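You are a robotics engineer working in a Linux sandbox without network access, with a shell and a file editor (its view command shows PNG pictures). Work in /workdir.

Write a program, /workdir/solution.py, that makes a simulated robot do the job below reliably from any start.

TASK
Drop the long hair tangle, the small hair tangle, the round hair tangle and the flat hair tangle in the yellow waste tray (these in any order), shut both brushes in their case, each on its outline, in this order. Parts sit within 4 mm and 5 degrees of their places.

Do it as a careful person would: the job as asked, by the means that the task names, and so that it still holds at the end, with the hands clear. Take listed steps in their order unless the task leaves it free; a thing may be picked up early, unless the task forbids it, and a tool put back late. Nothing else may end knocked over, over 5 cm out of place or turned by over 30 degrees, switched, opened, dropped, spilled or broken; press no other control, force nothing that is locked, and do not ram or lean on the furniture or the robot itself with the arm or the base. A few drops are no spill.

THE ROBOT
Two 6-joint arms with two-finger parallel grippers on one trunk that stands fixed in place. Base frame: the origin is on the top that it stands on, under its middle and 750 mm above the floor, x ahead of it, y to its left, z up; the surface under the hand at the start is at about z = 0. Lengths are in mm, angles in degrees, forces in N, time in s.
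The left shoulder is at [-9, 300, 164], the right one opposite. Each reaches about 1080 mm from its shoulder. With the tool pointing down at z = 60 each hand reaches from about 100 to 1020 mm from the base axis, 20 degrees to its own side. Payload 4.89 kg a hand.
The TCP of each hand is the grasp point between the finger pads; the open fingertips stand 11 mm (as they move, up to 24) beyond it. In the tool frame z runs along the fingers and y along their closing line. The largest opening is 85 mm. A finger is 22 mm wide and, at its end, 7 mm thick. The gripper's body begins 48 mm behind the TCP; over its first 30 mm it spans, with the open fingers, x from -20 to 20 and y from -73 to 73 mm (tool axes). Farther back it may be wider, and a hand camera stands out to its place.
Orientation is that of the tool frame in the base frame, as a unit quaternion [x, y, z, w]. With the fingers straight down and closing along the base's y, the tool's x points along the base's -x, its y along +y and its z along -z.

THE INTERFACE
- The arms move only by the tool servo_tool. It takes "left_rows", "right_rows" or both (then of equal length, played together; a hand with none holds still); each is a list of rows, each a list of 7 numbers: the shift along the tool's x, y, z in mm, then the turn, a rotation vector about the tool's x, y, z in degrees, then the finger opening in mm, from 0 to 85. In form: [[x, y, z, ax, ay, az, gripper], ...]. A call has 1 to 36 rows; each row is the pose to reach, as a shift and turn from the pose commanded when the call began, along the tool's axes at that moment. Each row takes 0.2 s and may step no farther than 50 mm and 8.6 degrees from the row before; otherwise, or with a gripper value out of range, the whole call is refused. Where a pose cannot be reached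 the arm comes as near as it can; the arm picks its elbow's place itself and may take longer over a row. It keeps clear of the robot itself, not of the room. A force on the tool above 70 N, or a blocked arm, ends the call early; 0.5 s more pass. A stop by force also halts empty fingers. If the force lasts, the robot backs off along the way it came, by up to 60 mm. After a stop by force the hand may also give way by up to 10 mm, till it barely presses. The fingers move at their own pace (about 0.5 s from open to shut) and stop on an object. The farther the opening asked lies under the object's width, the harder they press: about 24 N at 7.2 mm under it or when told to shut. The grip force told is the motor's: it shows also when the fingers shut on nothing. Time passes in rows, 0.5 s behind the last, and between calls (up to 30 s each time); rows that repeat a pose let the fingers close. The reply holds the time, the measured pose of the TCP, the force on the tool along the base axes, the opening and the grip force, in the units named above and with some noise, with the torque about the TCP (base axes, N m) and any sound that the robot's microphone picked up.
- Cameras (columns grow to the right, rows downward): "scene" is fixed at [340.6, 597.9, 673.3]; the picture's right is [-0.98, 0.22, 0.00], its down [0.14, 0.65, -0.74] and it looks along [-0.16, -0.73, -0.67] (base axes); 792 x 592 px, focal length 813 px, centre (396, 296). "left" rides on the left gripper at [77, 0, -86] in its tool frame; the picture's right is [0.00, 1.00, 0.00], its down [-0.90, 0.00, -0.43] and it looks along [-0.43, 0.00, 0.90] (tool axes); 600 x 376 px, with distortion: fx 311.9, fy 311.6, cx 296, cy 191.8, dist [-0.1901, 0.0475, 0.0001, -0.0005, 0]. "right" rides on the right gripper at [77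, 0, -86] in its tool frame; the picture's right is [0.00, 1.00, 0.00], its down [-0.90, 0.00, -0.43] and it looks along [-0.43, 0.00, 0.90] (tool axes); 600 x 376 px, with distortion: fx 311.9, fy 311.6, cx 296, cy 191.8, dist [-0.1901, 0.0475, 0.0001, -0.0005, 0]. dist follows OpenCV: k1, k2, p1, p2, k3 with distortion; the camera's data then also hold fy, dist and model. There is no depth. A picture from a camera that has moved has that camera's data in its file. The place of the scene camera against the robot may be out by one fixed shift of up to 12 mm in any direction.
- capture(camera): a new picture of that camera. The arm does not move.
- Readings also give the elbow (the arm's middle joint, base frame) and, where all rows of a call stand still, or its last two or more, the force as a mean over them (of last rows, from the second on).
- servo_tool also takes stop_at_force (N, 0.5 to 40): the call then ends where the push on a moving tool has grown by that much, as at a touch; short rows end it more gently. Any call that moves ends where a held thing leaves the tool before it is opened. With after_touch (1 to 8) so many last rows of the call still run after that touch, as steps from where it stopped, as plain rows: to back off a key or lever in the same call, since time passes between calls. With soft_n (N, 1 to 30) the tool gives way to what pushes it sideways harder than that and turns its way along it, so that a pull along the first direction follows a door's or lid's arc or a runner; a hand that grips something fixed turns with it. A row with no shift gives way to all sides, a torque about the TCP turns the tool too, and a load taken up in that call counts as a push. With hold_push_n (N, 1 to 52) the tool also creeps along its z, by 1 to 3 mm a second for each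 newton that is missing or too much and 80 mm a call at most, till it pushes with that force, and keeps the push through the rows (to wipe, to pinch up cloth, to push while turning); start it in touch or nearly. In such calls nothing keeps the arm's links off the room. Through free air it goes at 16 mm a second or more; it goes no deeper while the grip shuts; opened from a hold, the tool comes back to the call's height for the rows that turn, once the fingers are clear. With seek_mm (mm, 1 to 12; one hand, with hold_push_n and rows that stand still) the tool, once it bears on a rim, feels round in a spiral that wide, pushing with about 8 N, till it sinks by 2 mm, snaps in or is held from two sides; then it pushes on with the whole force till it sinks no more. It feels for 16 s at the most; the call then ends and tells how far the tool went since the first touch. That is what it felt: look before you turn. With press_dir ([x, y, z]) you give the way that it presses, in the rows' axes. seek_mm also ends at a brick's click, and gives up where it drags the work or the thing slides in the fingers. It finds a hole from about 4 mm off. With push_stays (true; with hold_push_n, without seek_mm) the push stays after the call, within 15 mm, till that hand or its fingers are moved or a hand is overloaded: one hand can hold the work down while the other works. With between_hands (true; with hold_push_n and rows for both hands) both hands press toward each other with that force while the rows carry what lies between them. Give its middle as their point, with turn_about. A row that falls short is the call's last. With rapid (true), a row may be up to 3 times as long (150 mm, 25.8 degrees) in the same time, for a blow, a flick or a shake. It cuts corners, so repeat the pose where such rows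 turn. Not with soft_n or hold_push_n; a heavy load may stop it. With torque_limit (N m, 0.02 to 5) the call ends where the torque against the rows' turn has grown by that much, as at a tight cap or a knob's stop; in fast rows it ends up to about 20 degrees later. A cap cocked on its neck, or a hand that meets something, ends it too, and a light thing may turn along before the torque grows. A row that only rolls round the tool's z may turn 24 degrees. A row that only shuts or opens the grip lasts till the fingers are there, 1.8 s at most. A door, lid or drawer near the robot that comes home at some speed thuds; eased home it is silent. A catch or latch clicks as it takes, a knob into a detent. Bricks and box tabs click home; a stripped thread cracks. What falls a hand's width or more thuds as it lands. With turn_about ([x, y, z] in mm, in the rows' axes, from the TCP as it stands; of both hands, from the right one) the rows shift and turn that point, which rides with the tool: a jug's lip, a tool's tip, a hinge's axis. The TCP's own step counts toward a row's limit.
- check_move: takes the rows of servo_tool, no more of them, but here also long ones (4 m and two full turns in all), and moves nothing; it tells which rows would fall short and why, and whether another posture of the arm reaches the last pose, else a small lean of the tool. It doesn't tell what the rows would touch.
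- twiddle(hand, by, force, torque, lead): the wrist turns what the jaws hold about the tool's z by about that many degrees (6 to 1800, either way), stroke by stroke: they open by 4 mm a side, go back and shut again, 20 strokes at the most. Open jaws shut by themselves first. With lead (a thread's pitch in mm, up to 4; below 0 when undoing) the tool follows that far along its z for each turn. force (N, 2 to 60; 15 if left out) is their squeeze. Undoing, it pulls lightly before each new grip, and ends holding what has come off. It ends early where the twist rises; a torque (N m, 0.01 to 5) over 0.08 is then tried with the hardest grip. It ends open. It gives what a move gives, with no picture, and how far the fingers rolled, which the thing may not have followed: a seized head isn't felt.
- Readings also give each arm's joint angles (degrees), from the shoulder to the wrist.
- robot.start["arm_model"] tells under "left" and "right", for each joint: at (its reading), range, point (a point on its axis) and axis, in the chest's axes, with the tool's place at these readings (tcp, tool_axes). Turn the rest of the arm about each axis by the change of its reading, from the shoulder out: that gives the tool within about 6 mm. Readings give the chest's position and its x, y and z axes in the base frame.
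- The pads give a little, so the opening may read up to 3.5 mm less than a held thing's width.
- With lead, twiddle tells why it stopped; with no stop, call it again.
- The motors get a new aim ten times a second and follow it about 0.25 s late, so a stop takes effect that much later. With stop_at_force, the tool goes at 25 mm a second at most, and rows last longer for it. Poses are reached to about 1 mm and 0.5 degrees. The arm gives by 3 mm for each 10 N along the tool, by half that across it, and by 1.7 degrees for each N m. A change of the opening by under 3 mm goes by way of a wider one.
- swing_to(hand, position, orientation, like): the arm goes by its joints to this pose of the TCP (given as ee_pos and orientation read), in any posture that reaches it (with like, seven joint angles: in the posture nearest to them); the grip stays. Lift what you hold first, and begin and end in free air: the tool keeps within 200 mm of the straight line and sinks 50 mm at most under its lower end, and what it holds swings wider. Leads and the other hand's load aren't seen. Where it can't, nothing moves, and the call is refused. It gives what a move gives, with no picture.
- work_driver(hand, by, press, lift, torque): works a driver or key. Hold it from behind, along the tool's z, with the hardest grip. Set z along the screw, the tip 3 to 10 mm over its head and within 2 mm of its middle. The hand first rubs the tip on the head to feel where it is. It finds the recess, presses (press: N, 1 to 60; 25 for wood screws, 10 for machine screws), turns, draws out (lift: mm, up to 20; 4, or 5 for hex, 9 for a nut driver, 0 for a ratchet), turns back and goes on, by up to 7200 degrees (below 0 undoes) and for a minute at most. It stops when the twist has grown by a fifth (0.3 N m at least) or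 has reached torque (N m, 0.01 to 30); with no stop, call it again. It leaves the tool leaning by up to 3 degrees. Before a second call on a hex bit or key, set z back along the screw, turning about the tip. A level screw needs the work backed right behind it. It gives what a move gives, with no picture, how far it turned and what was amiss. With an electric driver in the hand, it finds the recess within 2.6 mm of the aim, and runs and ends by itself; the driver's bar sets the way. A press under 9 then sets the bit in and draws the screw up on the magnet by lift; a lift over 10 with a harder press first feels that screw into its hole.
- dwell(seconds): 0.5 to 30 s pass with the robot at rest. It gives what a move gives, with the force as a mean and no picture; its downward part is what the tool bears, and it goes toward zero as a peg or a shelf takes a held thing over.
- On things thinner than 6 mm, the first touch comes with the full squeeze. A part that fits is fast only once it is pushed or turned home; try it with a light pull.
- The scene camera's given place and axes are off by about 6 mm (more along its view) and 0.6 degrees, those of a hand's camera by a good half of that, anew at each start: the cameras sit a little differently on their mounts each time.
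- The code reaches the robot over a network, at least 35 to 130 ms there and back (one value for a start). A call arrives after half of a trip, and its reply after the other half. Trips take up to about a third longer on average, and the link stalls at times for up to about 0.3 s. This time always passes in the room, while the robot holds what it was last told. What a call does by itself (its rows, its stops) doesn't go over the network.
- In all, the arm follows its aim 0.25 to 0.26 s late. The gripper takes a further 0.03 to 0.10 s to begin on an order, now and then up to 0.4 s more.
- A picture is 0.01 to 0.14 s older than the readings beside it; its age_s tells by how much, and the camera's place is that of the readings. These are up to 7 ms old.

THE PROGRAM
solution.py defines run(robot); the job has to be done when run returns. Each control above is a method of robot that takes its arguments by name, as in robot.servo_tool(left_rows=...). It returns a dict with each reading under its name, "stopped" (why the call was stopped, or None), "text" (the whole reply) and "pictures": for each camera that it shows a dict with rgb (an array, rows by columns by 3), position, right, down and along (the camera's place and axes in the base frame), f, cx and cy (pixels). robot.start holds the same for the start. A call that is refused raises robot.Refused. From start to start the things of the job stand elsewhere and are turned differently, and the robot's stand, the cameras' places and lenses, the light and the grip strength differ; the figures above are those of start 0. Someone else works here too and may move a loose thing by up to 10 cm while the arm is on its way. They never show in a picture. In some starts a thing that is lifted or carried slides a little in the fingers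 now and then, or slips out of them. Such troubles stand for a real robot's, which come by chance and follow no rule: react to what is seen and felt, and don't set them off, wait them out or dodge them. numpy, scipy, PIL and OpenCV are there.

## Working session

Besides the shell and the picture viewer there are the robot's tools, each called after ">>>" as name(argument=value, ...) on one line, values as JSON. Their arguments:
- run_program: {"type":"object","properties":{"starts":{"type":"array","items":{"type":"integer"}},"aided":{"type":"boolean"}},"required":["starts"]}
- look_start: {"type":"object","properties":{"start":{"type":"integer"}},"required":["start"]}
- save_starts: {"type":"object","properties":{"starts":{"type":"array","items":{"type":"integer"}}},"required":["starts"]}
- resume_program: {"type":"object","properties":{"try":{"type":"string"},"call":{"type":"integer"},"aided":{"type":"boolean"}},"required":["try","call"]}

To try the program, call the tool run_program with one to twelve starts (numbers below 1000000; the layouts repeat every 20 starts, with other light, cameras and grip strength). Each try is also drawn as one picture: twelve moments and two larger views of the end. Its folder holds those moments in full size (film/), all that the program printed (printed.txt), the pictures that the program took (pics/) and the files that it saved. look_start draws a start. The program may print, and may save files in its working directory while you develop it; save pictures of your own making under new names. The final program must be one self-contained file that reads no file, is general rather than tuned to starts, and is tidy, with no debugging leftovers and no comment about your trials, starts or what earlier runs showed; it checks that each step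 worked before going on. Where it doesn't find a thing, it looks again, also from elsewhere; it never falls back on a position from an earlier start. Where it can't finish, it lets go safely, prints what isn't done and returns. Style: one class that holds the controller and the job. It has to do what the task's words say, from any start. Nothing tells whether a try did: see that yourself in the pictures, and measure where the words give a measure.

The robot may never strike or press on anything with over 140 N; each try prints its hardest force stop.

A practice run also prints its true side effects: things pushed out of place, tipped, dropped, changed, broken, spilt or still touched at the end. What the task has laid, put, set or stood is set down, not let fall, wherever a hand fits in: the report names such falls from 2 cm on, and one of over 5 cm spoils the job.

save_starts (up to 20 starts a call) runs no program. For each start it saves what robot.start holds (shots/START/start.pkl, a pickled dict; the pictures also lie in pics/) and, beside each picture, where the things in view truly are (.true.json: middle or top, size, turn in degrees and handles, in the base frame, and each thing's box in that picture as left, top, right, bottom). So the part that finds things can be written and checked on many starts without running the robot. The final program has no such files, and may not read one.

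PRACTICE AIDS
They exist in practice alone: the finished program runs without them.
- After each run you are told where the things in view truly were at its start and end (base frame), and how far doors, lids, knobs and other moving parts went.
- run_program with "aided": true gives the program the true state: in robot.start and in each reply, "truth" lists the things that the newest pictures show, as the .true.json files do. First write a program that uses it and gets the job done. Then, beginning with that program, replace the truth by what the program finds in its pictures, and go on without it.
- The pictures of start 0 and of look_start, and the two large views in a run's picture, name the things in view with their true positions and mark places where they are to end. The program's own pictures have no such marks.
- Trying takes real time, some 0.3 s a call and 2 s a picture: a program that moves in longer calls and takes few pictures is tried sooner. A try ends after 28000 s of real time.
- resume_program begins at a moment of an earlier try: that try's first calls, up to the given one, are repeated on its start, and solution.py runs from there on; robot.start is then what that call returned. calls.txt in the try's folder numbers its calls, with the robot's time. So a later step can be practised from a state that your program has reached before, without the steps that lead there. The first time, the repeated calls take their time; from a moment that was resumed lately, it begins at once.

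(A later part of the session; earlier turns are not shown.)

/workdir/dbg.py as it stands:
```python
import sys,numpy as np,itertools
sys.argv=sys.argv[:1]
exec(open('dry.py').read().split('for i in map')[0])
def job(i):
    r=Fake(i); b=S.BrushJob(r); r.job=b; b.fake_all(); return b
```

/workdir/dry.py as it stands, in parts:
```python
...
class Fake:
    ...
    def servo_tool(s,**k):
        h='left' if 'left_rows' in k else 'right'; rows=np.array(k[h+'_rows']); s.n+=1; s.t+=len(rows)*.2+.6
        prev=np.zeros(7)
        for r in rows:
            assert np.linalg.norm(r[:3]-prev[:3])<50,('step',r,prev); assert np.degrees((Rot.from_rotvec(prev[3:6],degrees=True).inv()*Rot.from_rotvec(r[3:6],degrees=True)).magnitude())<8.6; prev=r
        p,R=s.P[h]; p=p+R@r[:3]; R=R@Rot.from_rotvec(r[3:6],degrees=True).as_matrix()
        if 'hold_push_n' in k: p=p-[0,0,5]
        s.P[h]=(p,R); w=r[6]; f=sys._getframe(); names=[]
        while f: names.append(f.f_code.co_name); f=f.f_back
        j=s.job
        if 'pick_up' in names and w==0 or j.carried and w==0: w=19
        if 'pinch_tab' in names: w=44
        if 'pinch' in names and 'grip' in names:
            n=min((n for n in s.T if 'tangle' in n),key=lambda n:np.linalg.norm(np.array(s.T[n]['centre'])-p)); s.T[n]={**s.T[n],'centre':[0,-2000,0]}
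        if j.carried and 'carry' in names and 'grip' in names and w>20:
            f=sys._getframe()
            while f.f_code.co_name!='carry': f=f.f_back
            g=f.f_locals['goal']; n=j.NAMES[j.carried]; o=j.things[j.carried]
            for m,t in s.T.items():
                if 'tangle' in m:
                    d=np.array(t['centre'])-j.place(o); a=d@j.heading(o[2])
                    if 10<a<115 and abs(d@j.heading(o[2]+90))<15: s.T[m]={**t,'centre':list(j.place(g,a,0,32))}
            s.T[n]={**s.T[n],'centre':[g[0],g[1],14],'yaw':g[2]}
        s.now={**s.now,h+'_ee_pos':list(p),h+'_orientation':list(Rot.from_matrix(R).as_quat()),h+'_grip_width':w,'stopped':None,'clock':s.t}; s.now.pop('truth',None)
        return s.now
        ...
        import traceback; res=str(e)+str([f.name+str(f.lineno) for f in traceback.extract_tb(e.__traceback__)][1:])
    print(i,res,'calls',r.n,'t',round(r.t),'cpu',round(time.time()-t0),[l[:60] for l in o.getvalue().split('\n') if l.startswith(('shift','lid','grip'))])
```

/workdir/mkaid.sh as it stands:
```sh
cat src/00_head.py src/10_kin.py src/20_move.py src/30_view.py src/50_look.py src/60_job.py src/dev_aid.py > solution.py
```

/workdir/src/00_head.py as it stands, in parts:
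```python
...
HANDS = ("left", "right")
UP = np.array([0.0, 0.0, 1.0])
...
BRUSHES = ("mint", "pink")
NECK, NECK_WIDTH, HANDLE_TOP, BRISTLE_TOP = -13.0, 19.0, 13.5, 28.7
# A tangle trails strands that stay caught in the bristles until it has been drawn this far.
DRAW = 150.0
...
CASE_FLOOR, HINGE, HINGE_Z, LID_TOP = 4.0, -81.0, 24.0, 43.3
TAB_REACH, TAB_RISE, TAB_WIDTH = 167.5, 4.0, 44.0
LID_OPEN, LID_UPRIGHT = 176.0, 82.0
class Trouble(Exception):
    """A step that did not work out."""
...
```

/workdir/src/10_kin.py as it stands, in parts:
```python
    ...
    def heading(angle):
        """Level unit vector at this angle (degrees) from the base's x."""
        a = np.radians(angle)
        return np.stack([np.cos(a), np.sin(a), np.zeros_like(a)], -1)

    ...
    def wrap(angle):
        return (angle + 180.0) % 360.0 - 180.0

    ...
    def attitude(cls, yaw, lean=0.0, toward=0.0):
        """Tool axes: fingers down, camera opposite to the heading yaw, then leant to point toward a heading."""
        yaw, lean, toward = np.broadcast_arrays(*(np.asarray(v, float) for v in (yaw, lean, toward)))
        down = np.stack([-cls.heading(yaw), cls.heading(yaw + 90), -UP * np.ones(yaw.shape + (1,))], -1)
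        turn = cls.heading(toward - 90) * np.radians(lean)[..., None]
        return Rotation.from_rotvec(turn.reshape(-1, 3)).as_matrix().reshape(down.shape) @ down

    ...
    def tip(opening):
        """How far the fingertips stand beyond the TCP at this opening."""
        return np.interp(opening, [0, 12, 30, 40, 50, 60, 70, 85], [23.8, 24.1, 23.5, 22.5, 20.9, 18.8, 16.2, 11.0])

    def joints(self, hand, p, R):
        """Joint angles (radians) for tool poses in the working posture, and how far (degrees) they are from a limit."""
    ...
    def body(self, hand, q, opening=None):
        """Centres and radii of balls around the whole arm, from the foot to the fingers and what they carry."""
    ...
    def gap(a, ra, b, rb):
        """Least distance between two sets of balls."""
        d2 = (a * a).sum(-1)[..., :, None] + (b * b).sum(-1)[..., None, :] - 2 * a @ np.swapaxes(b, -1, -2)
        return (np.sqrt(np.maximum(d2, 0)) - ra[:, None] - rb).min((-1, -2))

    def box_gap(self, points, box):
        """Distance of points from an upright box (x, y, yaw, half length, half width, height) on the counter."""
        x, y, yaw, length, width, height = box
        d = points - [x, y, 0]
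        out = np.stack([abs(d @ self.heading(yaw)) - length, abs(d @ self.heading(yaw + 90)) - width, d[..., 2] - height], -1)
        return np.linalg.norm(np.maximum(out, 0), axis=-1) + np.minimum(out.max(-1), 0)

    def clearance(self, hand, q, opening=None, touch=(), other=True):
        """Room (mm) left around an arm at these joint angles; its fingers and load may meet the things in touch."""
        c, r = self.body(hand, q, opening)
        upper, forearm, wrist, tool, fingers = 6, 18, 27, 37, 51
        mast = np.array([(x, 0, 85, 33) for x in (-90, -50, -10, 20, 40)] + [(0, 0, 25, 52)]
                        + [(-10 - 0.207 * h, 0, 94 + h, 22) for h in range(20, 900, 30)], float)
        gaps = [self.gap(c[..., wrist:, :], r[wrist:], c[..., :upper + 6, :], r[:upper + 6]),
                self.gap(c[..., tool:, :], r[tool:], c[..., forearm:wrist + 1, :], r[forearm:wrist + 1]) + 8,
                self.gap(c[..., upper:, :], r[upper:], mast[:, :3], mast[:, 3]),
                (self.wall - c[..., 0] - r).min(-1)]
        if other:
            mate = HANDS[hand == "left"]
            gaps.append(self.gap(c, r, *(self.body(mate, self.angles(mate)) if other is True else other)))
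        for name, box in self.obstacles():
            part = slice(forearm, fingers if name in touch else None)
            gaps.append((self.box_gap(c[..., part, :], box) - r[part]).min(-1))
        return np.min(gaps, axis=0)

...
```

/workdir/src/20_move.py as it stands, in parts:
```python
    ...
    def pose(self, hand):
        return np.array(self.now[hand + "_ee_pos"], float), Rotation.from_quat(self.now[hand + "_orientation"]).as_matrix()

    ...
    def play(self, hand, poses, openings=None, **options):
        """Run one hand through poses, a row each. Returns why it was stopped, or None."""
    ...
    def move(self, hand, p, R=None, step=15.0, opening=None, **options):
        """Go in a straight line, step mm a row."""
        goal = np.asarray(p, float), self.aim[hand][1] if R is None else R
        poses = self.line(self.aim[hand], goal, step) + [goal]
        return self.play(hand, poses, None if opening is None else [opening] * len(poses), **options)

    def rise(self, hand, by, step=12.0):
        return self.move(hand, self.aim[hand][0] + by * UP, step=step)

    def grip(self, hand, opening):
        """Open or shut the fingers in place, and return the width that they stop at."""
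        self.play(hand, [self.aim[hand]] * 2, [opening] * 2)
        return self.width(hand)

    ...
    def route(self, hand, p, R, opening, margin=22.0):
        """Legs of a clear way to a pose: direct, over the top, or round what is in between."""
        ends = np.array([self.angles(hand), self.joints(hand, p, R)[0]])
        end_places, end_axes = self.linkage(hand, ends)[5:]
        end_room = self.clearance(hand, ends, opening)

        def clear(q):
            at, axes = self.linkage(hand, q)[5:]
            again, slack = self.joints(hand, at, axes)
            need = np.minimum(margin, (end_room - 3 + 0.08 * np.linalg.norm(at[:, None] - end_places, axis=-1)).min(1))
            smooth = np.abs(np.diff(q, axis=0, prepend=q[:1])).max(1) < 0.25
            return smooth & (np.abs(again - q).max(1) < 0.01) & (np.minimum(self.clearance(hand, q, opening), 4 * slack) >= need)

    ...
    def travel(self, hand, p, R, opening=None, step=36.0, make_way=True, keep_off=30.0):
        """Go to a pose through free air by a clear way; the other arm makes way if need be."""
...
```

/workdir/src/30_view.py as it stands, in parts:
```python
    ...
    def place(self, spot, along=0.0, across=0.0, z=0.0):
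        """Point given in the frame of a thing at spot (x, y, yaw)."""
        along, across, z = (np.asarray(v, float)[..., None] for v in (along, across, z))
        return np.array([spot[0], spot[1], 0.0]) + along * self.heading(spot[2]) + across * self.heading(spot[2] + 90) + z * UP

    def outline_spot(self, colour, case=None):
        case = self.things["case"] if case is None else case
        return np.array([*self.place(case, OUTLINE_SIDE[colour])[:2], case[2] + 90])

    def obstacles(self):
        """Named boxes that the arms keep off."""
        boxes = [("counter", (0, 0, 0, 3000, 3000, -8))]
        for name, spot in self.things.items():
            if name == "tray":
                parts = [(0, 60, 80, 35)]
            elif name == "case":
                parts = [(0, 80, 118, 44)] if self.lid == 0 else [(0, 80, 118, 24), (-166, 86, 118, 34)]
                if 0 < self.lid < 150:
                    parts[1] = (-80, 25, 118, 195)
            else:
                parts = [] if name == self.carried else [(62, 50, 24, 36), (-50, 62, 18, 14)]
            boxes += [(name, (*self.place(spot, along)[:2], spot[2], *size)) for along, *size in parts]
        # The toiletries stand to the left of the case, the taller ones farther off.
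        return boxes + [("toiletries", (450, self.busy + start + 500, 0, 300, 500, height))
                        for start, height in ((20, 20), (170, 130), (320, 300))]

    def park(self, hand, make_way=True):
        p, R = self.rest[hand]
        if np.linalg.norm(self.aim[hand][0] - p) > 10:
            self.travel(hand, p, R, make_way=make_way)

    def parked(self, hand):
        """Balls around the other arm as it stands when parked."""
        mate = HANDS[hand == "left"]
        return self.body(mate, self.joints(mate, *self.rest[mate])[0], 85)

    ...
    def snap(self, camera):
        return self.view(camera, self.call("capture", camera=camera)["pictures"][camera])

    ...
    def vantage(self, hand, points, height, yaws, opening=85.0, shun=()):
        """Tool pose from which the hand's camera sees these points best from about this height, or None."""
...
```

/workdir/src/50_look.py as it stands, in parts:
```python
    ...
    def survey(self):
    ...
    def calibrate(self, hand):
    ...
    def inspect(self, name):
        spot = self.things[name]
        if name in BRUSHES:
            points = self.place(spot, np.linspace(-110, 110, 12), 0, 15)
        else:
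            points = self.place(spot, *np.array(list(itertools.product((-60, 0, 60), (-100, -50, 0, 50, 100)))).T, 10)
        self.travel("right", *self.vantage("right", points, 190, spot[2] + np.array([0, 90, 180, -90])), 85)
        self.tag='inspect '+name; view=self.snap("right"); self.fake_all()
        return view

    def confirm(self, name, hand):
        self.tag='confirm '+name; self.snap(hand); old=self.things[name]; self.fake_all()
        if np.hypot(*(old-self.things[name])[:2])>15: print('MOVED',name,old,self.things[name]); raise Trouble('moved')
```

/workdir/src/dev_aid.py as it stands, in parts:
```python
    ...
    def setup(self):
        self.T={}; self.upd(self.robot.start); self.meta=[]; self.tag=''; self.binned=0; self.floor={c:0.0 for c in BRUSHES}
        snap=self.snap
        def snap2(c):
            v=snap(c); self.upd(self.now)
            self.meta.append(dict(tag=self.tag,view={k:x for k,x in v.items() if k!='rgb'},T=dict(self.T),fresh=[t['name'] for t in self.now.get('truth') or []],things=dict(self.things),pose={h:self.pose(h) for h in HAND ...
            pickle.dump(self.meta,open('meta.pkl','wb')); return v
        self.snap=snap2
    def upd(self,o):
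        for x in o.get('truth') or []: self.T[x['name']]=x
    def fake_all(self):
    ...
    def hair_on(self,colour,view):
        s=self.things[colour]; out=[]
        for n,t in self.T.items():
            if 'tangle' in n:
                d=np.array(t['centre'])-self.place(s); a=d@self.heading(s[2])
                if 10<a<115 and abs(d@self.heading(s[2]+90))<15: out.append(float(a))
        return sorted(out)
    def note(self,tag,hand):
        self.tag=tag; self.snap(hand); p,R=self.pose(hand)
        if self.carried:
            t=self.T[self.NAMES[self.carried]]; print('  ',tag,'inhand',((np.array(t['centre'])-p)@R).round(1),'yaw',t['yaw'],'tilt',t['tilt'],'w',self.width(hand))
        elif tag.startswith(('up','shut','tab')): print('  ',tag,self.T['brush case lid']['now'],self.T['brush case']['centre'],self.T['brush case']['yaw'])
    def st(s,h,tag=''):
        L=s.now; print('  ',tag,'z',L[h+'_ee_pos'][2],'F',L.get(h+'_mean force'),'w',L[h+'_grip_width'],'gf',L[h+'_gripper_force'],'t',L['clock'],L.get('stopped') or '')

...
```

```bash
cd /workdir; python3 - <<'E'
s=open('src/20_move.py').read()
s=s.replace("end_room = self.clearance(hand, ends, opening)","end_room = self.room(hand, end_places, end_axes, opening=opening)")
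s=s.replace('''            again, slack = self.joints(hand, at, axes)
            need =''','''            need =''')
s=s.replace('''            return smooth & (np.abs(again - q).max(1) < 0.01) & (np.minimum(self.clearance(hand, q, opening), 4 * slack) >= need)''','''            same = np.abs(self.joints(hand, at, axes)[0] - q).max(1) < 0.01
            return smooth & same & (self.room(hand, at, axes, opening=opening) >= need)''')
open('src/20_move.py','w').write(s)

s=open('src/10_kin.py').read()
s=s.replace('''        mast = np.array([(x, 0, 85, 33) for x in (-90, -50, -10, 20, 40)] + [(0, 0, 25, 52)]
                        + [(-10 - 0.207 * h, 0, 94 + h, 22) for h in range(20, 900, 30)], float)
''','''        mast = np.array([(0, 0, 15, 50)] + [(-10 - 0.207 * h, 0, 94 + h, 22) for h in range(20, 900, 30)], float)
''')
open('src/10_kin.py','w').write(s)
s=open('src/30_view.py').read()
s=s.replace('''boxes = [("counter", (0, 0, 0, 3000, 3000, -8))]''','''boxes = [("counter", (0, 0, 0, 3000, 3000, -8)), ("stand", (-28, 0, 0, 94, 28, 101))]''')
open('src/30_view.py','w').write(s)
E
cat > src/60_job.py <<'E'
    # ------------------------------------------------------------------ carrying a brush

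    def grip_pose(self, spot, floor, flip, lean, along=NECK):
        """Tool pose with the fingertips on both sides of a brush that lies at spot."""
        R = self.attitude(spot[2] + flip, lean, spot[2])
        tips = self.place(spot, along, 0, floor + 1.8 + 11 * abs(np.sin(np.radians(lean))))
        return tips - self.tip(GRIP_WIDTH[along]) * R[:, 2], R

    def choose_grip(self, colour, goal, floor, alongs=(NECK,)):
        """Hand, camera side, lean and place with which a brush can be both gripped and laid at goal, or None."""
        best = (-np.inf, None)
        for hand, flip, lean, along in itertools.product(HANDS, (0, 180), (0, 12, -12, 25, -25), alongs):
            rooms = []
            for spot, level in ((self.things[colour], self.floor[colour]), (goal, floor)):
                p, R = self.grip_pose(spot, level, flip, lean, along)
                touch = (colour, "counter", "case") if level else (colour, "counter")
                rooms.append(self.room(hand, p + np.linspace(0, 90, 3)[:, None] * UP, R, opening=GRIP_WIDTH[along] + 16,
                                       touch=touch, other=self.parked(hand)).min())
            score = min(*rooms, 22) - 0.2 * abs(lean) - 7 * (flip > 0) - (hand == "left")
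            if min(rooms) > 3 and score > best[0]:
                best = score, (hand, flip, lean, along)
        return best[1]

    def take_hold(self, colour, hand, *grip):
        """Shut a hand on a brush where it lies."""
        width = GRIP_WIDTH[grip[-1]]
        p, R = self.grip_pose(self.things[colour], self.floor[colour], *grip)
        self.travel(hand, p + 90 * UP, R, 70)
        self.confirm(colour, hand)
        p, R = self.grip_pose(self.things[colour], self.floor[colour], *grip)
        self.move(hand, p + 36 * UP, R, opening=width + 16)
        if self.move(hand, p, step=5, stop_at_force=6) and self.aim[hand][0][2] > p[2] + 3:
            raise Trouble(f"the fingers met something above the {colour} brush")
        if not width - 6 < self.grip(hand, 0) < width + 10:
            raise Trouble(f"missed the {colour} brush")
        self.carried = colour
        self.load[hand] = np.array([[*(self.place(self.things[colour], a, 0, self.floor[colour] + z) - p) @ R, r]
                                    for a, z, r in ((-95, 12, 16), (-55, 12, 16), (35, 18, 21), (65, 18, 21), (93, 18, 21))])
        self.note('gripped',hand)

    def let_go(self, hand):
        """Open the fingers off a brush that lies on something, and lift the hand."""
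        self.grip(hand, self.width(hand) + 12)
        self.carried, self.load[hand] = None, None
        self.rise(hand, 70)

    def carry(self, colour, stow, goal=None):
        """Take a brush to its outline in the case, or to a goal on the counter, and set it down."""
        floor = CASE_FLOOR if stow else 0.0
        choice = self.choose_grip(colour, self.outline_spot(colour) if stow else goal, floor)
        if choice is None:
            raise Trouble(f"no hand can carry the {colour} brush there")
        hand, *grip = choice
        print('grip',choice)
        self.take_hold(colour, *choice)
        if self.rise(hand, 48, step=8):
            raise Trouble(f"the {colour} brush slipped while it was lifted")
        self.note('lifted',hand)
        p, R = self.grip_pose(self.outline_spot(colour) if stow else goal, floor, *grip)
        self.travel(hand, p + 46 * UP, R, step=28)
        if stow:
            self.confirm("case", hand)
            goal = self.outline_spot(colour)
        self.note('over',hand)
        p, R = self.grip_pose(goal, floor, *grip)
        self.move(hand, p + 27 * UP, R, step=6)
        self.move(hand, p - 3 * UP, step=3, stop_at_force=3)
        print('landed at',self.pose(hand)[0]-p)
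        self.note('landed',hand)
        self.things[colour], self.floor[colour] = np.array(goal), floor
        self.let_go(hand)

    def space_around(self, colour, spot):
        """Distance from the other things of a brush at spot, and of the fingers that would grip its neck."""
        along = np.linspace(-100, 100, 11)
        brush, fingers = self.place(spot, along), self.place(spot, [NECK - 9, NECK + 9] * 2, [-25, -25, 25, 25])
        others = [box for name, box in self.obstacles() if name not in (colour, "counter")]
        gaps = np.array([self.box_gap(brush, box) for box in others] + [self.wall - brush[:, 0]])
        return gaps.min(0) - np.interp(along, [-70, -20, 0, 20], [18, 10, 10, 24]), min(self.box_gap(fingers, box).min() for box in others)

    def hemmed_in(self, colour):
        brush, fingers = self.space_around(colour, self.things[colour])
        return not self.floor[colour] and (brush.min() < -1 or fingers < 8)

    def slide_clear(self, colour):
        """Slide a brush out from under the lid, or from close beside another thing."""
        here = self.things[colour]
        now, options = self.space_around(colour, here)[0], []
        for way, far in itertools.product(range(0, 360, 20), (30, 55, 80)):
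            steps = [here + k * far * self.heading(way) for k in (0.25, 0.5, 0.75, 1)]
            spaces = [self.space_around(colour, spot) for spot in steps]
            if all((brush >= np.minimum(now - 1, 5)).all() for brush, _ in spaces) and steps[-1][0] > here[0] - 20:
                options.append((min(spaces[-1][0].min(), spaces[-1][1], 25) - 0.05 * far, steps[-1]))
        for _, goal in sorted(options, key=lambda option: -option[0])[:12]:
            choice = self.choose_grip(colour, goal, 0.0, tuple(GRIP_WIDTH))
            if choice:
                print('shift slide',colour,here,goal,choice)
                self.take_hold(colour, *choice)
                self.move(choice[0], self.grip_pose(goal, 0.0, *choice[1:])[0], step=5, stop_at_force=8)
                self.things[colour] = goal
                return self.let_go(choice[0])
        raise Trouble(f"found no way to slide the {colour} brush clear")

    # ------------------------------------------------------------------ plucking

    def pinch_pose(self, point, yaw):
        """Tool pose with the shut fingertips at a point."""
        return point + self.tip(0) * UP, self.attitude(yaw)

    def hold_pose(self, spot, along, lean, toward):
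        """Tool pose in which the lower edge of the shut fingertips bears on the handle of a brush at spot."""
        R = self.attitude(toward + 180, lean, toward)
        return self.place(spot, along, 0, HANDLE_TOP) - self.tip(0) * R[..., 2] + 11 * R[..., 0], R

    def plan_pluck(self, colour, spot, along, need=10.0):
        """How the left hand holds a brush down and how the right one is turned to pinch at along, or None."""
        touch = (colour, "counter")
        holds = np.array(list(itertools.product((-80, -64, -48), (18, 30, 42), range(-180, 180, 15))), float)
        p, R = self.hold_pose(spot, *holds.T)
        room = np.minimum(self.room("left", p, R, opening=0, touch=touch, other=False),
                          self.room("left", p + 60 * UP, R, opening=0, other=False))
        fits = room > need
        if not fits.any():
            return None
        holds, room = holds[fits], room[fits]
        left = [self.body("left", self.joints("left", p[fits] + rise * UP, R[fits])[0], 0) for rise in (0, 60)]
        awkward = 0.12 * holds[:, 1] + 6 * np.abs(np.cos(np.radians(holds[:, 2] - spot[2]))) + 0.08 * np.abs(holds[:, 0] + 64)
        awkward += self.rng.uniform(0, 6 * self.setbacks, len(holds))
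        best = (-np.inf, None)
        for turn in (0, 180, 18, -18, 162, -162):
            p, R = self.pinch_pose(self.place(spot, along, 0, BRISTLE_TOP), spot[2] + turn)
            p = p + np.linspace(0, DRAW, 3)[:, None] * UP
            own = self.room("right", p, R, opening=50, touch=touch, other=False).min()
            right, radii = self.body("right", self.joints("right", p, R)[0], 50)
            apart = np.min([self.gap(*left[0], balls, radii) for balls in right]
                           + [self.gap(*left[1], balls, radii) for balls in right[1:]], axis=0)
            score = np.minimum(np.minimum(apart, own), 32) + np.minimum(room, 16) - awkward - 4 * (turn % 180 != 0)
            score[np.minimum(apart, own) < need] = -np.inf
            if score.max() > best[0]:
                best = score.max(), (holds[score.argmax()], turn)
        return best[1]

    def free_spots(self, colour):
        """Places on the counter where a brush would lie clear of everything, the nearest first."""
        here, spots = self.things[colour], []
        for x, y, yaw in itertools.product(np.arange(self.wall - 330, self.wall - 90, 25), np.arange(-650, self.busy, 25),
                                           (0, 25, -25, -50, -80, 50)):
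            if x + 100 * np.cos(np.radians(yaw)) < self.wall - 90 and self.space_around(colour, (x, y, yaw))[0].min() > 26:
                spots.append((np.hypot(x - here[0], y - here[1]) + abs(self.wrap(yaw - here[2])), (x, y, yaw)))
        return [np.array(spot, float) for _, spot in sorted(spots)]

    def make_reachable(self, colour, hair):
        """Lay a brush where both hands can work on it."""
        here = self.things[colour]
        for spot in self.free_spots(colour):
            self.things[colour] = spot
            workable = all(self.plan_pluck(colour, spot, along, need=15) for along in hair)
            self.things[colour] = here
            if workable and self.choose_grip(colour, spot, 0.0):
                print('shift',colour,here,spot)
                return self.carry(colour, False, spot)
        raise Trouble(f"found no place where both hands reach the {colour} brush")

    def hold_down(self, colour, hold):
        """Press the handle of a brush onto the counter with the left hand."""
        p, R = self.hold_pose(self.things[colour], *hold)
        self.travel("left", p + 60 * UP, R, 0, keep_off=8)
        self.confirm(colour, "left")
        p, R = self.hold_pose(self.things[colour], *hold)
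        self.move("left", p + 5 * UP, R, step=12)
        self.play("left", [(p + 5 * UP, R)] * 8, hold_push_n=12, press_dir=[float(v) for v in -UP @ R], push_stays=True)
        print('hold dz',self.pose('left')[0]-p)
        if abs(self.pose("left")[0][2] - p[2]) > 4:
            raise Trouble(f"the left hand did not come to rest on the handle of the {colour} brush")

    def pinch(self, point, yaw, opening, draw):
        """Pinch the hair at a point with the right hand and draw it up."""
        p, R = self.pinch_pose(point, yaw)
        self.move("right", p + 14 * UP, R, opening=opening)
        self.move("right", p, step=5, stop_at_force=8)
        self.grip("right", 0); self.st('right','pinched')
        stopped = self.rise("right", 40, step=4) or self.rise("right", draw - 40, step=8)
        self.st('right','drawn')
        if stopped:
            raise Trouble("the hair slipped from the fingers")

    def pluck(self, colour, along):
        """Pull one tangle off a brush."""
        hold, turn = self.plan_pluck(colour, self.things[colour], along)
        print('pluck',colour,along,hold,turn)
        spot = self.things[colour]
        p, R = self.pinch_pose(self.place(spot, along, 0, BRISTLE_TOP), spot[2] + turn)
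        self.travel("right", p + 75 * UP, R, 50)
        self.note('hover0','right')
        self.hold_down(colour, hold)
        if np.linalg.norm(self.aim["right"][0] - p) > 85:
            print('shift right second')
            self.travel("right", p + 75 * UP, R, 50, make_way=False)
        self.note('hover','right')
        spot = self.things[colour]
        self.pinch(self.place(spot, along, 0, BRISTLE_TOP - 0.5), spot[2] + turn, 50, DRAW)
        self.note('drawn','right')
        self.rise("left", 50)
        self.park("left")

    def drop_pose(self):
        """Tool pose with the fingertips low in the tray, over a bare part of its floor."""
        tray, options = self.things["tray"], []
        point = self.place(tray, *[(22, 34), (-22, -34), (-22, 34), (22, -34)][self.binned % 4], 20)
        for turn, lean, toward in itertools.product((0, 180, 90, -90), (0, 15, 30), range(0, 360, 45)):
            R = self.attitude(tray[2] + turn, lean, toward)
            p = point - self.tip(0) * R[:, 2]
            room = self.room("right", p + np.array([[0], [110]]) * UP, R, opening=26, touch=("tray", "counter")).min()
            effort = np.abs(self.joints("right", p, R)[0] - self.angles("right")).max()
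            options.append((min(room, 12) - 0.2 * lean - effort, room, p, R))
        _, room, p, R = max(options, key=lambda option: option[0])
        if room < 0:
            raise Trouble("the right hand cannot reach into the tray")
        return p, R

    def discard(self):
        """Let go of the pinched tangle in the tray."""
        for _ in range(3):
            p, R = self.drop_pose()
            self.travel("right", p + 110 * UP, R, step=28)
            if self.unmoved("tray", "right"):
                break
            self.inspect("tray")
        p, R = self.drop_pose()
        self.move("right", p + 45 * UP, R)
        self.move("right", p, step=8, stop_at_force=8)
        self.st('right','in tray')
        self.grip("right", 26)
        self.rise("right", 110, step=20)
        self.binned += 1
        self.note('binned','right')

    def clean(self, colour):
        for _ in range(8):
            view = self.inspect(colour)
            hair = self.hair_on(colour, view)
            if not hair:
                return
            if self.hemmed_in(colour):
                self.slide_clear(colour)
            elif not all(self.plan_pluck(colour, self.things[colour], along) for along in hair):
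                self.make_reachable(colour, hair)
            else:
                self.pluck(colour, hair[-1])
                self.discard()

    def stow(self, colour):
        self.inspect(colour)
        if self.hemmed_in(colour):
            self.slide_clear(colour)
            self.inspect(colour)
        self.carry(colour, True)
        self.inspect(colour)
        print('stowed', self.things[colour] - self.outline_spot(colour))

    # ------------------------------------------------------------------ the lid

    def tab_pose(self, angle, lean, flip, corner, back=0.0):
        """Tool pose that has the lid's tab in one corner of the fingertips, so that they clear the lid's wall.

        The fingers lean to point toward the latch side; corner is 1 for the one on the latch side, else -1.
        """
        case, a = self.things["case"], np.radians(angle)
        reach = TAB_REACH + back
        tab = self.place(case, HINGE + reach * np.cos(a) - TAB_RISE * np.sin(a), 0, HINGE_Z + reach * np.sin(a) + TAB_RISE * np.cos(a))
        R = self.attitude(case[2] + 180, lean, case[2])
        p = tab - (self.tip(TAB_WIDTH) - 4.2) * R[..., 2] - corner * 7.0 * R[..., 0]
        return p, R * ([-1, -1, 1] if flip else [1, 1, 1])

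    def plan_swing(self, hand, flip, start, end):
        """Cost, lid angles and leans of the swing that leaves room and lets the tab turn least in the fingers."""
        corner, slants = (1, (-120, -10)) if end > 0 else (-1, (14, 84))
        angles, leans = np.linspace(start, end, 32), np.arange(-56.0, 38, 2)
        p, R = self.tab_pose(*np.meshgrid(angles, leans, indexing="ij"), flip, corner)
        room = np.array([self.room(hand, *poses, opening=56, touch=("case", "counter"), other=self.parked(hand)) for poses in zip(p, R)])
        slant = 90 + leans - angles[:, None]
        cost = np.where((room > 4) & (slant >= slants[0]) & (slant <= slants[1]), 0.2 * np.maximum(16 - room, 0), np.inf)
        cost += 0.02 * np.maximum(np.abs(leans) - 36, 0)
        q, turn = self.joints(hand, p, R)[0], leans[:, None] - leans
        total, came_from = cost[0], []
        for k in range(1, len(angles)):
            smooth = (np.abs(turn) <= 4) & (np.abs(q[k][:, None] - q[k - 1]).max(-1) < 0.25)
            options = total + np.where(smooth, 0.05 * (turn - angles[k] + angles[k - 1]) ** 2, np.inf)
            came_from.append(options.argmin(1))
            total = options.min(1) + cost[k]
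        path = [total.argmin()]
        for choice in came_from[::-1]:
            path.append(choice[path[-1]])
        return total.min(), angles, ndimage.uniform_filter1d(leans[path[::-1]], 3, mode="nearest")

    def plan_lid(self):
        """Hand and camera side that can follow the lid best."""
        swings = [(LID_OPEN, LID_UPRIGHT), (LID_UPRIGHT, 0)]
        costs = {way: sum(self.plan_swing(*way, *swing)[0] for swing in swings) for way in itertools.product(HANDS, (False, True))}
        best = min(costs, key=costs.get)
        if not np.isfinite(costs[best]):
            raise Trouble("no hand can follow the lid")
        return best

    def pinch_tab(self, hand):
        width = self.grip(hand, TAB_WIDTH - 3); self.st(hand,'tab')
        if width < TAB_WIDTH - 1.8:
            raise Trouble("missed the tab of the lid")

    def shut_lid(self):
        self.inspect("case")
        hand, flip = self.plan_lid()
        self.park(HANDS[hand == "left"])
        _, angles, up = self.plan_swing(hand, flip, LID_OPEN, LID_UPRIGHT)
        p, R = self.tab_pose(LID_OPEN, up[0], flip, 1)
        self.travel(hand, p - 50 * R[:, 2], R, 58)
        self.confirm("case", hand)
        p, R = self.tab_pose(LID_OPEN, up[0], flip, 1)
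        self.move(hand, p - 14 * R[:, 2], R)
        self.move(hand, p, step=4, stop_at_force=5)
        self.pinch_tab(hand)
        print(self.play(hand, zip(*self.tab_pose(angles, up, flip, 1))))
        self.grip(hand, 56)
        self.note('upright',hand)
        _, angles, down = self.plan_swing(hand, flip, LID_UPRIGHT, 0)
        print('lid',hand,flip,up[::6].round(),down[::6].round())
        self.move(hand, *self.tab_pose(LID_UPRIGHT, up[-1], flip, 1, 10))
        self.move(hand, *self.tab_pose(LID_UPRIGHT, down[0], flip, -1, 10))
        self.note('upright2',hand)
        self.move(hand, *self.tab_pose(LID_UPRIGHT, down[0], flip, -1), step=4)
        self.pinch_tab(hand)
        print(self.play(hand, zip(*self.tab_pose(angles, down, flip, -1))), self.now.get('heard'))
        self.grip(hand, 56)
        self.lid = 0
        self.move(hand, self.aim[hand][0] - 60 * self.aim[hand][1][:, 2])
        self.note('shut',hand)

    # ------------------------------------------------------------------ the job

    def back_off(self):
        """Set down what a hand still carries, and lift both hands off the work."""
        for hand in HANDS:
            if self.load[hand] is not None and self.width(hand) > 10:
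                self.move(hand, [*self.aim[hand][0][:2], 22], step=5, stop_at_force=3)
                self.let_go(hand)
            self.load[hand] = None
        self.carried = None
        for hand in HANDS:
            if self.aim[hand][0][2] < 100:
                self.rise(hand, 50)

    def attempt(self, step, *arguments, tries=4):
        """Do a step; after a setback, back off and begin it again."""
        for self.setbacks in range(tries):
            try:
                return step(*arguments)
            except Trouble as trouble:
                print(f"Setback: {trouble}.")
                self.dev_trouble()
                self.back_off()
                if self.setbacks == tries - 1:
                    raise

    def run(self):
        self.survey()
        for hand in HANDS:
            self.calibrate(hand)
        for colour in BRUSHES:
            self.attempt(self.clean, colour)
        self.inspect("tray")
        for colour in BRUSHES:
            self.attempt(self.stow, colour)
        self.attempt(self.shut_lid)
        self.inspect("case")
        for hand in HANDS:
            self.park(hand)

E
python3 - <<'E'
s=open('/workdir/src/00_head.py').read()
s=s.replace('''NECK, NECK_WIDTH, HANDLE_TOP, BRISTLE_TOP = -13.0, 19.0, 13.5, 28.7
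''','''NECK, HANDLE_TOP, BRISTLE_TOP = -13.0, 13.5, 28.7
GRIP_WIDTH = {NECK: 19.0, -82.0: 35.0, 62.0: 42.0}
''')
open('/workdir/src/00_head.py','w').write(s)
s=open('/workdir/src/50_look.py').read()
a=s.index('    def confirm')
s=s[:a]+'''    def unmoved(self, name, hand):
        self.tag='confirm '+name; self.snap(hand); old=self.things[name]; self.fake_all()
        if np.hypot(*(old-self.things[name])[:2])>15: print('MOVED',name,old,self.things[name]); return False
        return True

    def confirm(self, name, hand):
        if not self.unmoved(name, hand):
            raise Trouble(f"the {name} is not where it was")

'''
s=s.replace('''        self.travel("right", *self.vantage("right", points, 190, spot[2] + np.array([0, 90, 180, -90])), 85)''','''        self.travel("right", *self.vantage("right", points, 190, spot[2] + np.array([0, 90, 180, -90])), 0 if self.opening['right']==0 and name=='tray' else 85)''')
open('/workdir/src/50_look.py','w').write(s)
s=open('/workdir/src/dev_aid.py').read()
s=s.replace("self.binned=0;","self.binned=0; self.setbacks=0;")
s=s.replace("    def upd(self,o):","""    def dev_trouble(self):
        print('   at',self.now['clock'],self.now.get('heard'),[ (h,self.width(h),self.now[h+'_ee_pos']) for h in HANDS]); self.tag='trouble'; self.snap('right'); self.snap('scene')
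        print('   ',{n[:6]:(t['centre'],t.get('yaw'),t.get('tilt')) for n,t in self.T.items() if 'tangle' in n or n in self.NAMES.values()})
    def upd(self,o):""")
s=s.replace("        elif tag.startswith(('up'","        elif tag in('drawn','binned'): print('  ',tag,{n[:5]:t['centre'] for n,t in self.T.items() if 'tangle' in n})\n        elif tag.startswith(('up'")
open('/workdir/src/dev_aid.py','w').write(s)
s=open('/workdir/dry.py').read()
s=s.replace("if 'pick_up' in names and w==0 or j.carried and w==0: w=19","""if 'take_hold' in names and w==0:
            f=sys._getframe()
            while f.f_code.co_name!='take_hold': f=f.f_back
            s.w=f.f_locals['width']
        if ('take_hold' in names or j.carried) and w==0: w=s.w""")
s=s.replace("if j.carried and 'carry' in names and 'grip' in names and w>20:","if j.carried and 'let_go' in names and 'grip' in names and 'back_off' not in names:")
s=s.replace("""while f.f_code.co_name!='carry': f=f.f_back
            g=f.f_locals['goal']; n=j.NAMES[j.carried]; o=j.things[j.carried]""","""g=j.things[j.carried]; n=j.NAMES[j.carried]; o=[*s.T[n]['centre'][:2],s.T[n]['yaw']]""")
s=s.replace("('shift','lid','grip')","('shift','lid','grip','Setb')").replace("l[:60]","l[:120]")
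open('/workdir/dry.py','w').write(s)
E
sh mkaid.sh; (python3 dry.py 3 9 13 1 5 > /tmp/d1 2>&1 &) ; python3 dry.py 0 2 4 6 10; sleep 25; cat /tmp/d1
```

```text
0 ok calls 128 t 348 cpu 21 ["grip ('right', 0, 0, -13.0)", "grip ('right', 0, 0, -13.0)", 'lid left False [ -1. -10. -22. -30. -42. -54.] [ 25.  14.   2. -10. -22. -34.]']
2 ok calls 129 t 336 cpu 25 ["grip ('right', 0, 0, -13.0)", "grip ('right', 0, 0, -13.0)", 'lid right False [ 27.  16.   3. -10. -22. -34.] [ 25.  14.   2. -10. -22. -34.]']
4 ok calls 149 t 374 cpu 47 ['shift mint [ 261. -381.  -20.] [ 265. -325.  -25.]', "grip ('right', 0, -12, -13.0)", 'shift pink [ 248. -544.    0.] [ 315. -450.    0.]', "grip ('right', 0, -12, -13.0)", "grip ('right', 0, -12, -13.0)", "grip ('right', 0, 0, -13.0)", 'lid right False [ 35.  24.  11.  -6. -21. -34.] [ 25.  14.   2. -10. -22. -34.]']
6 ok calls 142 t 373 cpu 21 ['shift pink [ 475. -488.   -7.] [ 475. -475.  -50.]', "grip ('right', 0, 25, -13.0)", "grip ('right', 0, 0, -13.0)", "grip ('right', 0, 0, -13.0)", 'lid left False [ 31.  20.   7.  -8. -22. -34.] [ 25.  14.   2. -10. -22. -34.]']
10 ok calls 130 t 352 cpu 19 ["grip ('right', 0, 0, -13.0)", "grip ('left', 180, -12, -13.0)", 'lid right False [-19. -27. -29. -34. -42. -54.] [ 35.  24.  14.   2.  -9. -16.]']
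3 no hand can follow the lid['run871', 'attempt854', 'shut_lid810', 'plan_lid800'] calls 113 t 287 cpu 29 ["grip ('right', 0, 0, -13.0)", "grip ('right', 0, 0, -13.0)", 'Setback: no hand can follow the lid.', 'Setback: no hand can follow the lid.', 'Setback: no hand can follow the lid.', 'Setback: no hand can follow the lid.']
9 ok calls 135 t 363 cpu 19 ["grip ('right', 0, 0, -13.0)", "grip ('right', 0, 0, -13.0)", 'lid left False [-20. -27. -29. -34. -42. -54.] [ 25.  14.   2. -10. -22. -34.]']
13 found no way to slide the mint brush clear['run867', 'attempt854', 'clean743', 'slide_clear600'] calls 21 t 58 cpu 32 ['Setback: found no way to slide the mint brush clear.', 'Setback: found no way to slide the mint brush clear.', 'Setback: found no way to slide the mint brush clear.', 'Setback: found no way to slide the mint brush clear.']
1 ok calls 129 t 350 cpu 15 ["grip ('right', 0, 0, -13.0)", "grip ('right', 0, 0, -13.0)", 'lid right True [ 35.  24.  11.  -6. -21. -34.] [ 36.  33.  24.  12.   0. -11.]']
5 ok calls 131 t 354 cpu 14 ["grip ('right', 0, 0, -13.0)", "grip ('right', 0, 0, -13.0)", 'lid left False [-15. -26. -31. -34. -42. -54.] [ 25.  14.   2. -10. -22. -34.]']
```

```bash
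cd /workdir; python3 - <<'E'
exec(open('/workdir/dbg.py').read())
np.set_printoptions(linewidth=200)
b=job(3)
A,L=np.meshgrid(np.linspace(176,122,10),np.arange(-72,-19,4.),indexing='ij')
print(L[0])
for flip in (0,1):
  print(np.c_[A[:,0],b.room('left',*b.tab_pose(A,L,flip,1),opening=56,touch=('case','counter'),other=b.parked('left')).round()])
b=job(13); here=b.things['mint']; print(b.space_around('mint',here))
for al in S.GRIP_WIDTH:
  print(al,[ (h[0],f,l,round(float(b.room(h,*b.grip_pose(b.things['mint'],0,f,l,al),opening=S.GRIP_WIDTH[al]+16,touch=('mint','counter'),other=b.parked(h))))) for h in S.HANDS for f in (0,180) for l in (0,12,-12,25,-25)])
for way in range(0,360,40): print(way,[b.space_around('mint',here+k*b.heading(way))[0].min().round() for k in (10,20,30,55,80)])
E
```

```text
[-72. -68. -64. -60. -56. -52. -48. -44. -40. -36. -32. -28. -24. -20.]
[[176. -59. -50. -40. -31. -21. -12.  -2.   2.   1.   0.  -1.  -1.  -2.  -3.]
 [170. -42. -32. -23. -13.  -4.   5.   4.   3.   3.   2.   1.   0.  -0.  -1.]
 [164. -24. -15.  -6.   4.   9.   9.   8.   7.   6.   5.   4.   4.   3.   2.]
 [158.  -8.   2.  11.  16.  15.  14.  13.  12.  11.  10.  10.   9.   8.   8.]
 [152.   8.  18.  25.  25.  24.  23.  22.  21.  20.  19.  18.  17.  17.  16.]
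 [146.  20.  30.  39.  39.  38.  38.  37.  36.  35.  34.  33.  32.  31.  31.]
 [140.  19.  28.  38.  48.  55.  54.  54.  53.  52.  51.  50.  49.  48.  47.]
 [134.  18.  27.  36.  46.  55.  65.  71.  70.  69.  68.  67.  67.  66.  65.]
 [128.  16.  26.  35.  44.  53.  62.  71.  81.  87.  86.  85.  84.  83.  82.]
 [122.  15.  24.  33.  42.  51.  59.  68.  77.  86.  95. 102. 101. 100. 100.]]
[[176. -29. -21. -13.  -5.   2.   3.   2.   2.   1.   0.  -1.  -1.  -2.  -3.]
 [170. -11.  -3.   4.   7.   6.   5.   4.   3.   3.   2.   1.   0.  -0.  -1.]
 [164.   6.  12.  11.  10.   9.   9.   8.   7.   6.   5.   4.   4.   3.   2.]
 [158.  18.  17.  16.  16.  15.  14.  13.  12.  11.  10.  10.   9.   8.   8.]
 [152.  27.  26.  25.  25.  24.  23.  22.  21.  20.  19.  18.  17.  17.  16.]
 [146.  40.  40.  40.  39.  38.  38.  37.  36.  35.  34.  33.  32.  31.  31.]
 [140.  55.  55.  55.  55.  55.  54.  54.  53.  52.  51.  50.  49.  48.  47.]
 [134.  72.  72.  72.  72.  72.  72.  71.  70.  69.  68.  67.  67.  66.  65.]
 [128.  89.  89.  89.  89.  89.  89.  88.  88.  87.  86.  85.  84.  83.  82.]
 [122. 105. 107. 107. 107. 106. 106. 106. 105. 104. 103. 102. 101. 100. 100.]]
(array([ 15.40875647,  -1.60253942, -17.0138353 , -18.11559077,  -4.39818556,   6.11921965,   2.63662486,  13.15403008,  23.67143529,  34.1888405 ,  44.70624571]), np.float64(-16.71404593226633))
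-13.0 [('l', 0, 0, -22), ('l', 0, 12, -53), ('l', 0, -12, -27), ('l', 0, 25, -72), ('l', 0, -25, -16), ('l', 180, 0, -23), ('l', 180, 12, -53), ('l', 180, -12, -19), ('l', 180, 25, -72), ('l', 180, -25, -16), ('r', 0, 0, -20), ('r', 0, 12, -30), ('r', 0, -12, -19), ('r', 0, 25, -87), ('r', 0, -25, -16), ('r', 180, 0, -20), ('r', 180, 12, -30), ('r', 180, -12, -19), ('r', 180, 25, -87), ('r', 180, -25, -16)]
-82.0 [('l', 0, 0, -65), ('l', 0, 12, -72), ('l', 0, -12, -40), ('l', 0, 25, -71), ('l', 0, -25, -35), ('l', 180, 0, -65), ('l', 180, 12, -72), ('l', 180, -12, -40), ('l', 180, 25, -71), ('l', 180, -25, -30), ('r', 0, 0, -17), ('r', 0, 12, -92), ('r', 0, -12, -15), ('r', 0, 25, -146), ('r', 0, -25, -17), ('r', 180, 0, -17), ('r', 180, 12, -92), ('r', 180, -12, -15), ('r', 180, 25, -146), ('r', 180, -25, -17)]
62.0 [('l', 0, 0, 3), ('l', 0, 12, 1), ('l', 0, -12, 7), ('l', 0, 25, -32), ('l', 0, -25, 6), ('l', 180, 0, 3), ('l', 180, 12, 1), ('l', 180, -12, 7), ('l', 180, 25, -32), ('l', 180, -25, 6), ('r', 0, 0, 3), ('r', 0, 12, 1), ('r', 0, -12, 7), ('r', 0, 25, -50), ('r', 0, -25, 6), ('r', 180, 0, 3), ('r', 180, 12, 1), ('r', 180, -12, 7), ('r', 180, 25, -50), ('r', 180, -25, 6)]
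0 [np.float64(-23.0), np.float64(-16.0), np.float64(-21.0), np.float64(-12.0), np.float64(7.0)]
40 [np.float64(-27.0), np.float64(-28.0), np.float64(-31.0), np.float64(-39.0), np.float64(-40.0)]
80 [np.float64(-26.0), np.float64(-34.0), np.float64(-43.0), np.float64(-50.0), np.float64(-52.0)]
120 [np.float64(-27.0), np.float64(-37.0), np.float64(-41.0), np.float64(-49.0), np.float64(-58.0)]
160 [np.float64(-28.0), np.float64(-24.0), np.float64(-33.0), np.float64(-49.0), np.float64(-58.0)]
200 [np.float64(-22.0), np.float64(-15.0), np.float64(-19.0), np.float64(-25.0), np.float64(-28.0)]
240 [np.float64(-17.0), np.float64(-11.0), np.float64(-1.0), np.float64(11.0), np.float64(17.0)]
280 [np.float64(-11.0), np.float64(-4.0), np.float64(4.0), np.float64(28.0), np.float64(52.0)]
320 [np.float64(-17.0), np.float64(-12.0), np.float64(-2.0), np.float64(16.0), np.float64(37.0)]
```

```bash
cd /workdir; python3 - <<'E'
s=open('src/10_kin.py').read()
s=s.replace('''        mast = np.array([(0, 0, 15, 50)] + [(-10 - 0.207 * h, 0, 94 + h, 22) for h in range(20, 900, 30)], float)
''','')
s=s.replace("mast[:, :3], mast[:, 3]","MAST[:, :3], MAST[:, 3]")
open('src/10_kin.py','w').write(s)
s=open('src/00_head.py').read()
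s=s.replace('''242.0
''','''242.0
# Balls (x, y, z, radius) around the robot's mast: its foot, the plate on that, and the leaning pole.
MAST = np.array([(0, 0, 15, 50), (0, 0, 60, 40)] + [(x, 0, 92, 30) for x in (-95, -55, -15, 25)]
                + [(x, y, 92, 11) for x in (42, 57) for y in (-19, -6, 6, 19)]
                + [(-10 - 0.207 * h, 0, 94 + h, 22) for h in range(20, 900, 30)], float)
''')
open('src/00_head.py','w').write(s)
s=open('src/30_view.py').read()
s=s.replace(''', ("stand", (-28, 0, 0, 94, 28, 101))]''',''']''')
open('src/30_view.py','w').write(s)
s=open('src/60_job.py').read()
s=s.replace('''        """Distance from the other things of a brush at spot, and of the fingers that would grip its neck."""
        along = np.linspace(-100, 100, 11)''','''        """Distances of a brush at spot from each other thing, and the least one of fingers at its neck."""
        along = np.linspace(-100, 100, 21)''')
s=s.replace('''        return gaps.min(0) - np.interp(along, [-70, -20, 0, 20], [18, 10, 10, 24]), min(self.box_gap(fingers, box).min() for box in others)''','''        half_width = np.interp(along, [-70, -20, 0, 20], [18, 10, 10, 24])
        return (gaps - half_width).min(1), min(self.box_gap(fingers, box).min() for box in others)''')
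s=s.replace("np.minimum(now - 1, 5)","np.minimum(now - 2, 5)")
s=s.replace("flip, 1, 10)","flip, 1, 14)").replace("flip, -1, 10)","flip, -1, 14)")
open('src/60_job.py','w').write(s)
E
sh mkaid.sh; (python3 dry.py 3 > /tmp/d1 2>&1 &) ; python3 dry.py 13; sleep 5; cat /tmp/d1
```

```text
13 ok calls 138 t 363 cpu 29 ["shift slide mint [ 296. -359.   19.] [ 371.17540966 -386.36161147   19.        ] ('right', 0, -12, 62.0)", "grip ('right', 0, 0, -13.0)", "grip ('right', 0, 0, -13.0)", 'lid right False [-16. -23. -25. -31. -36. -48.] [ 25.  14.   2. -10. -22. -34.]']
3 ok calls 129 t 340 cpu 20 ["grip ('right', 0, 0, -13.0)", "grip ('right', 0, 0, -13.0)", 'lid left False [-35. -36. -36. -36. -42. -54.] [ 27.  16.   4.  -8. -20. -32.]']
```

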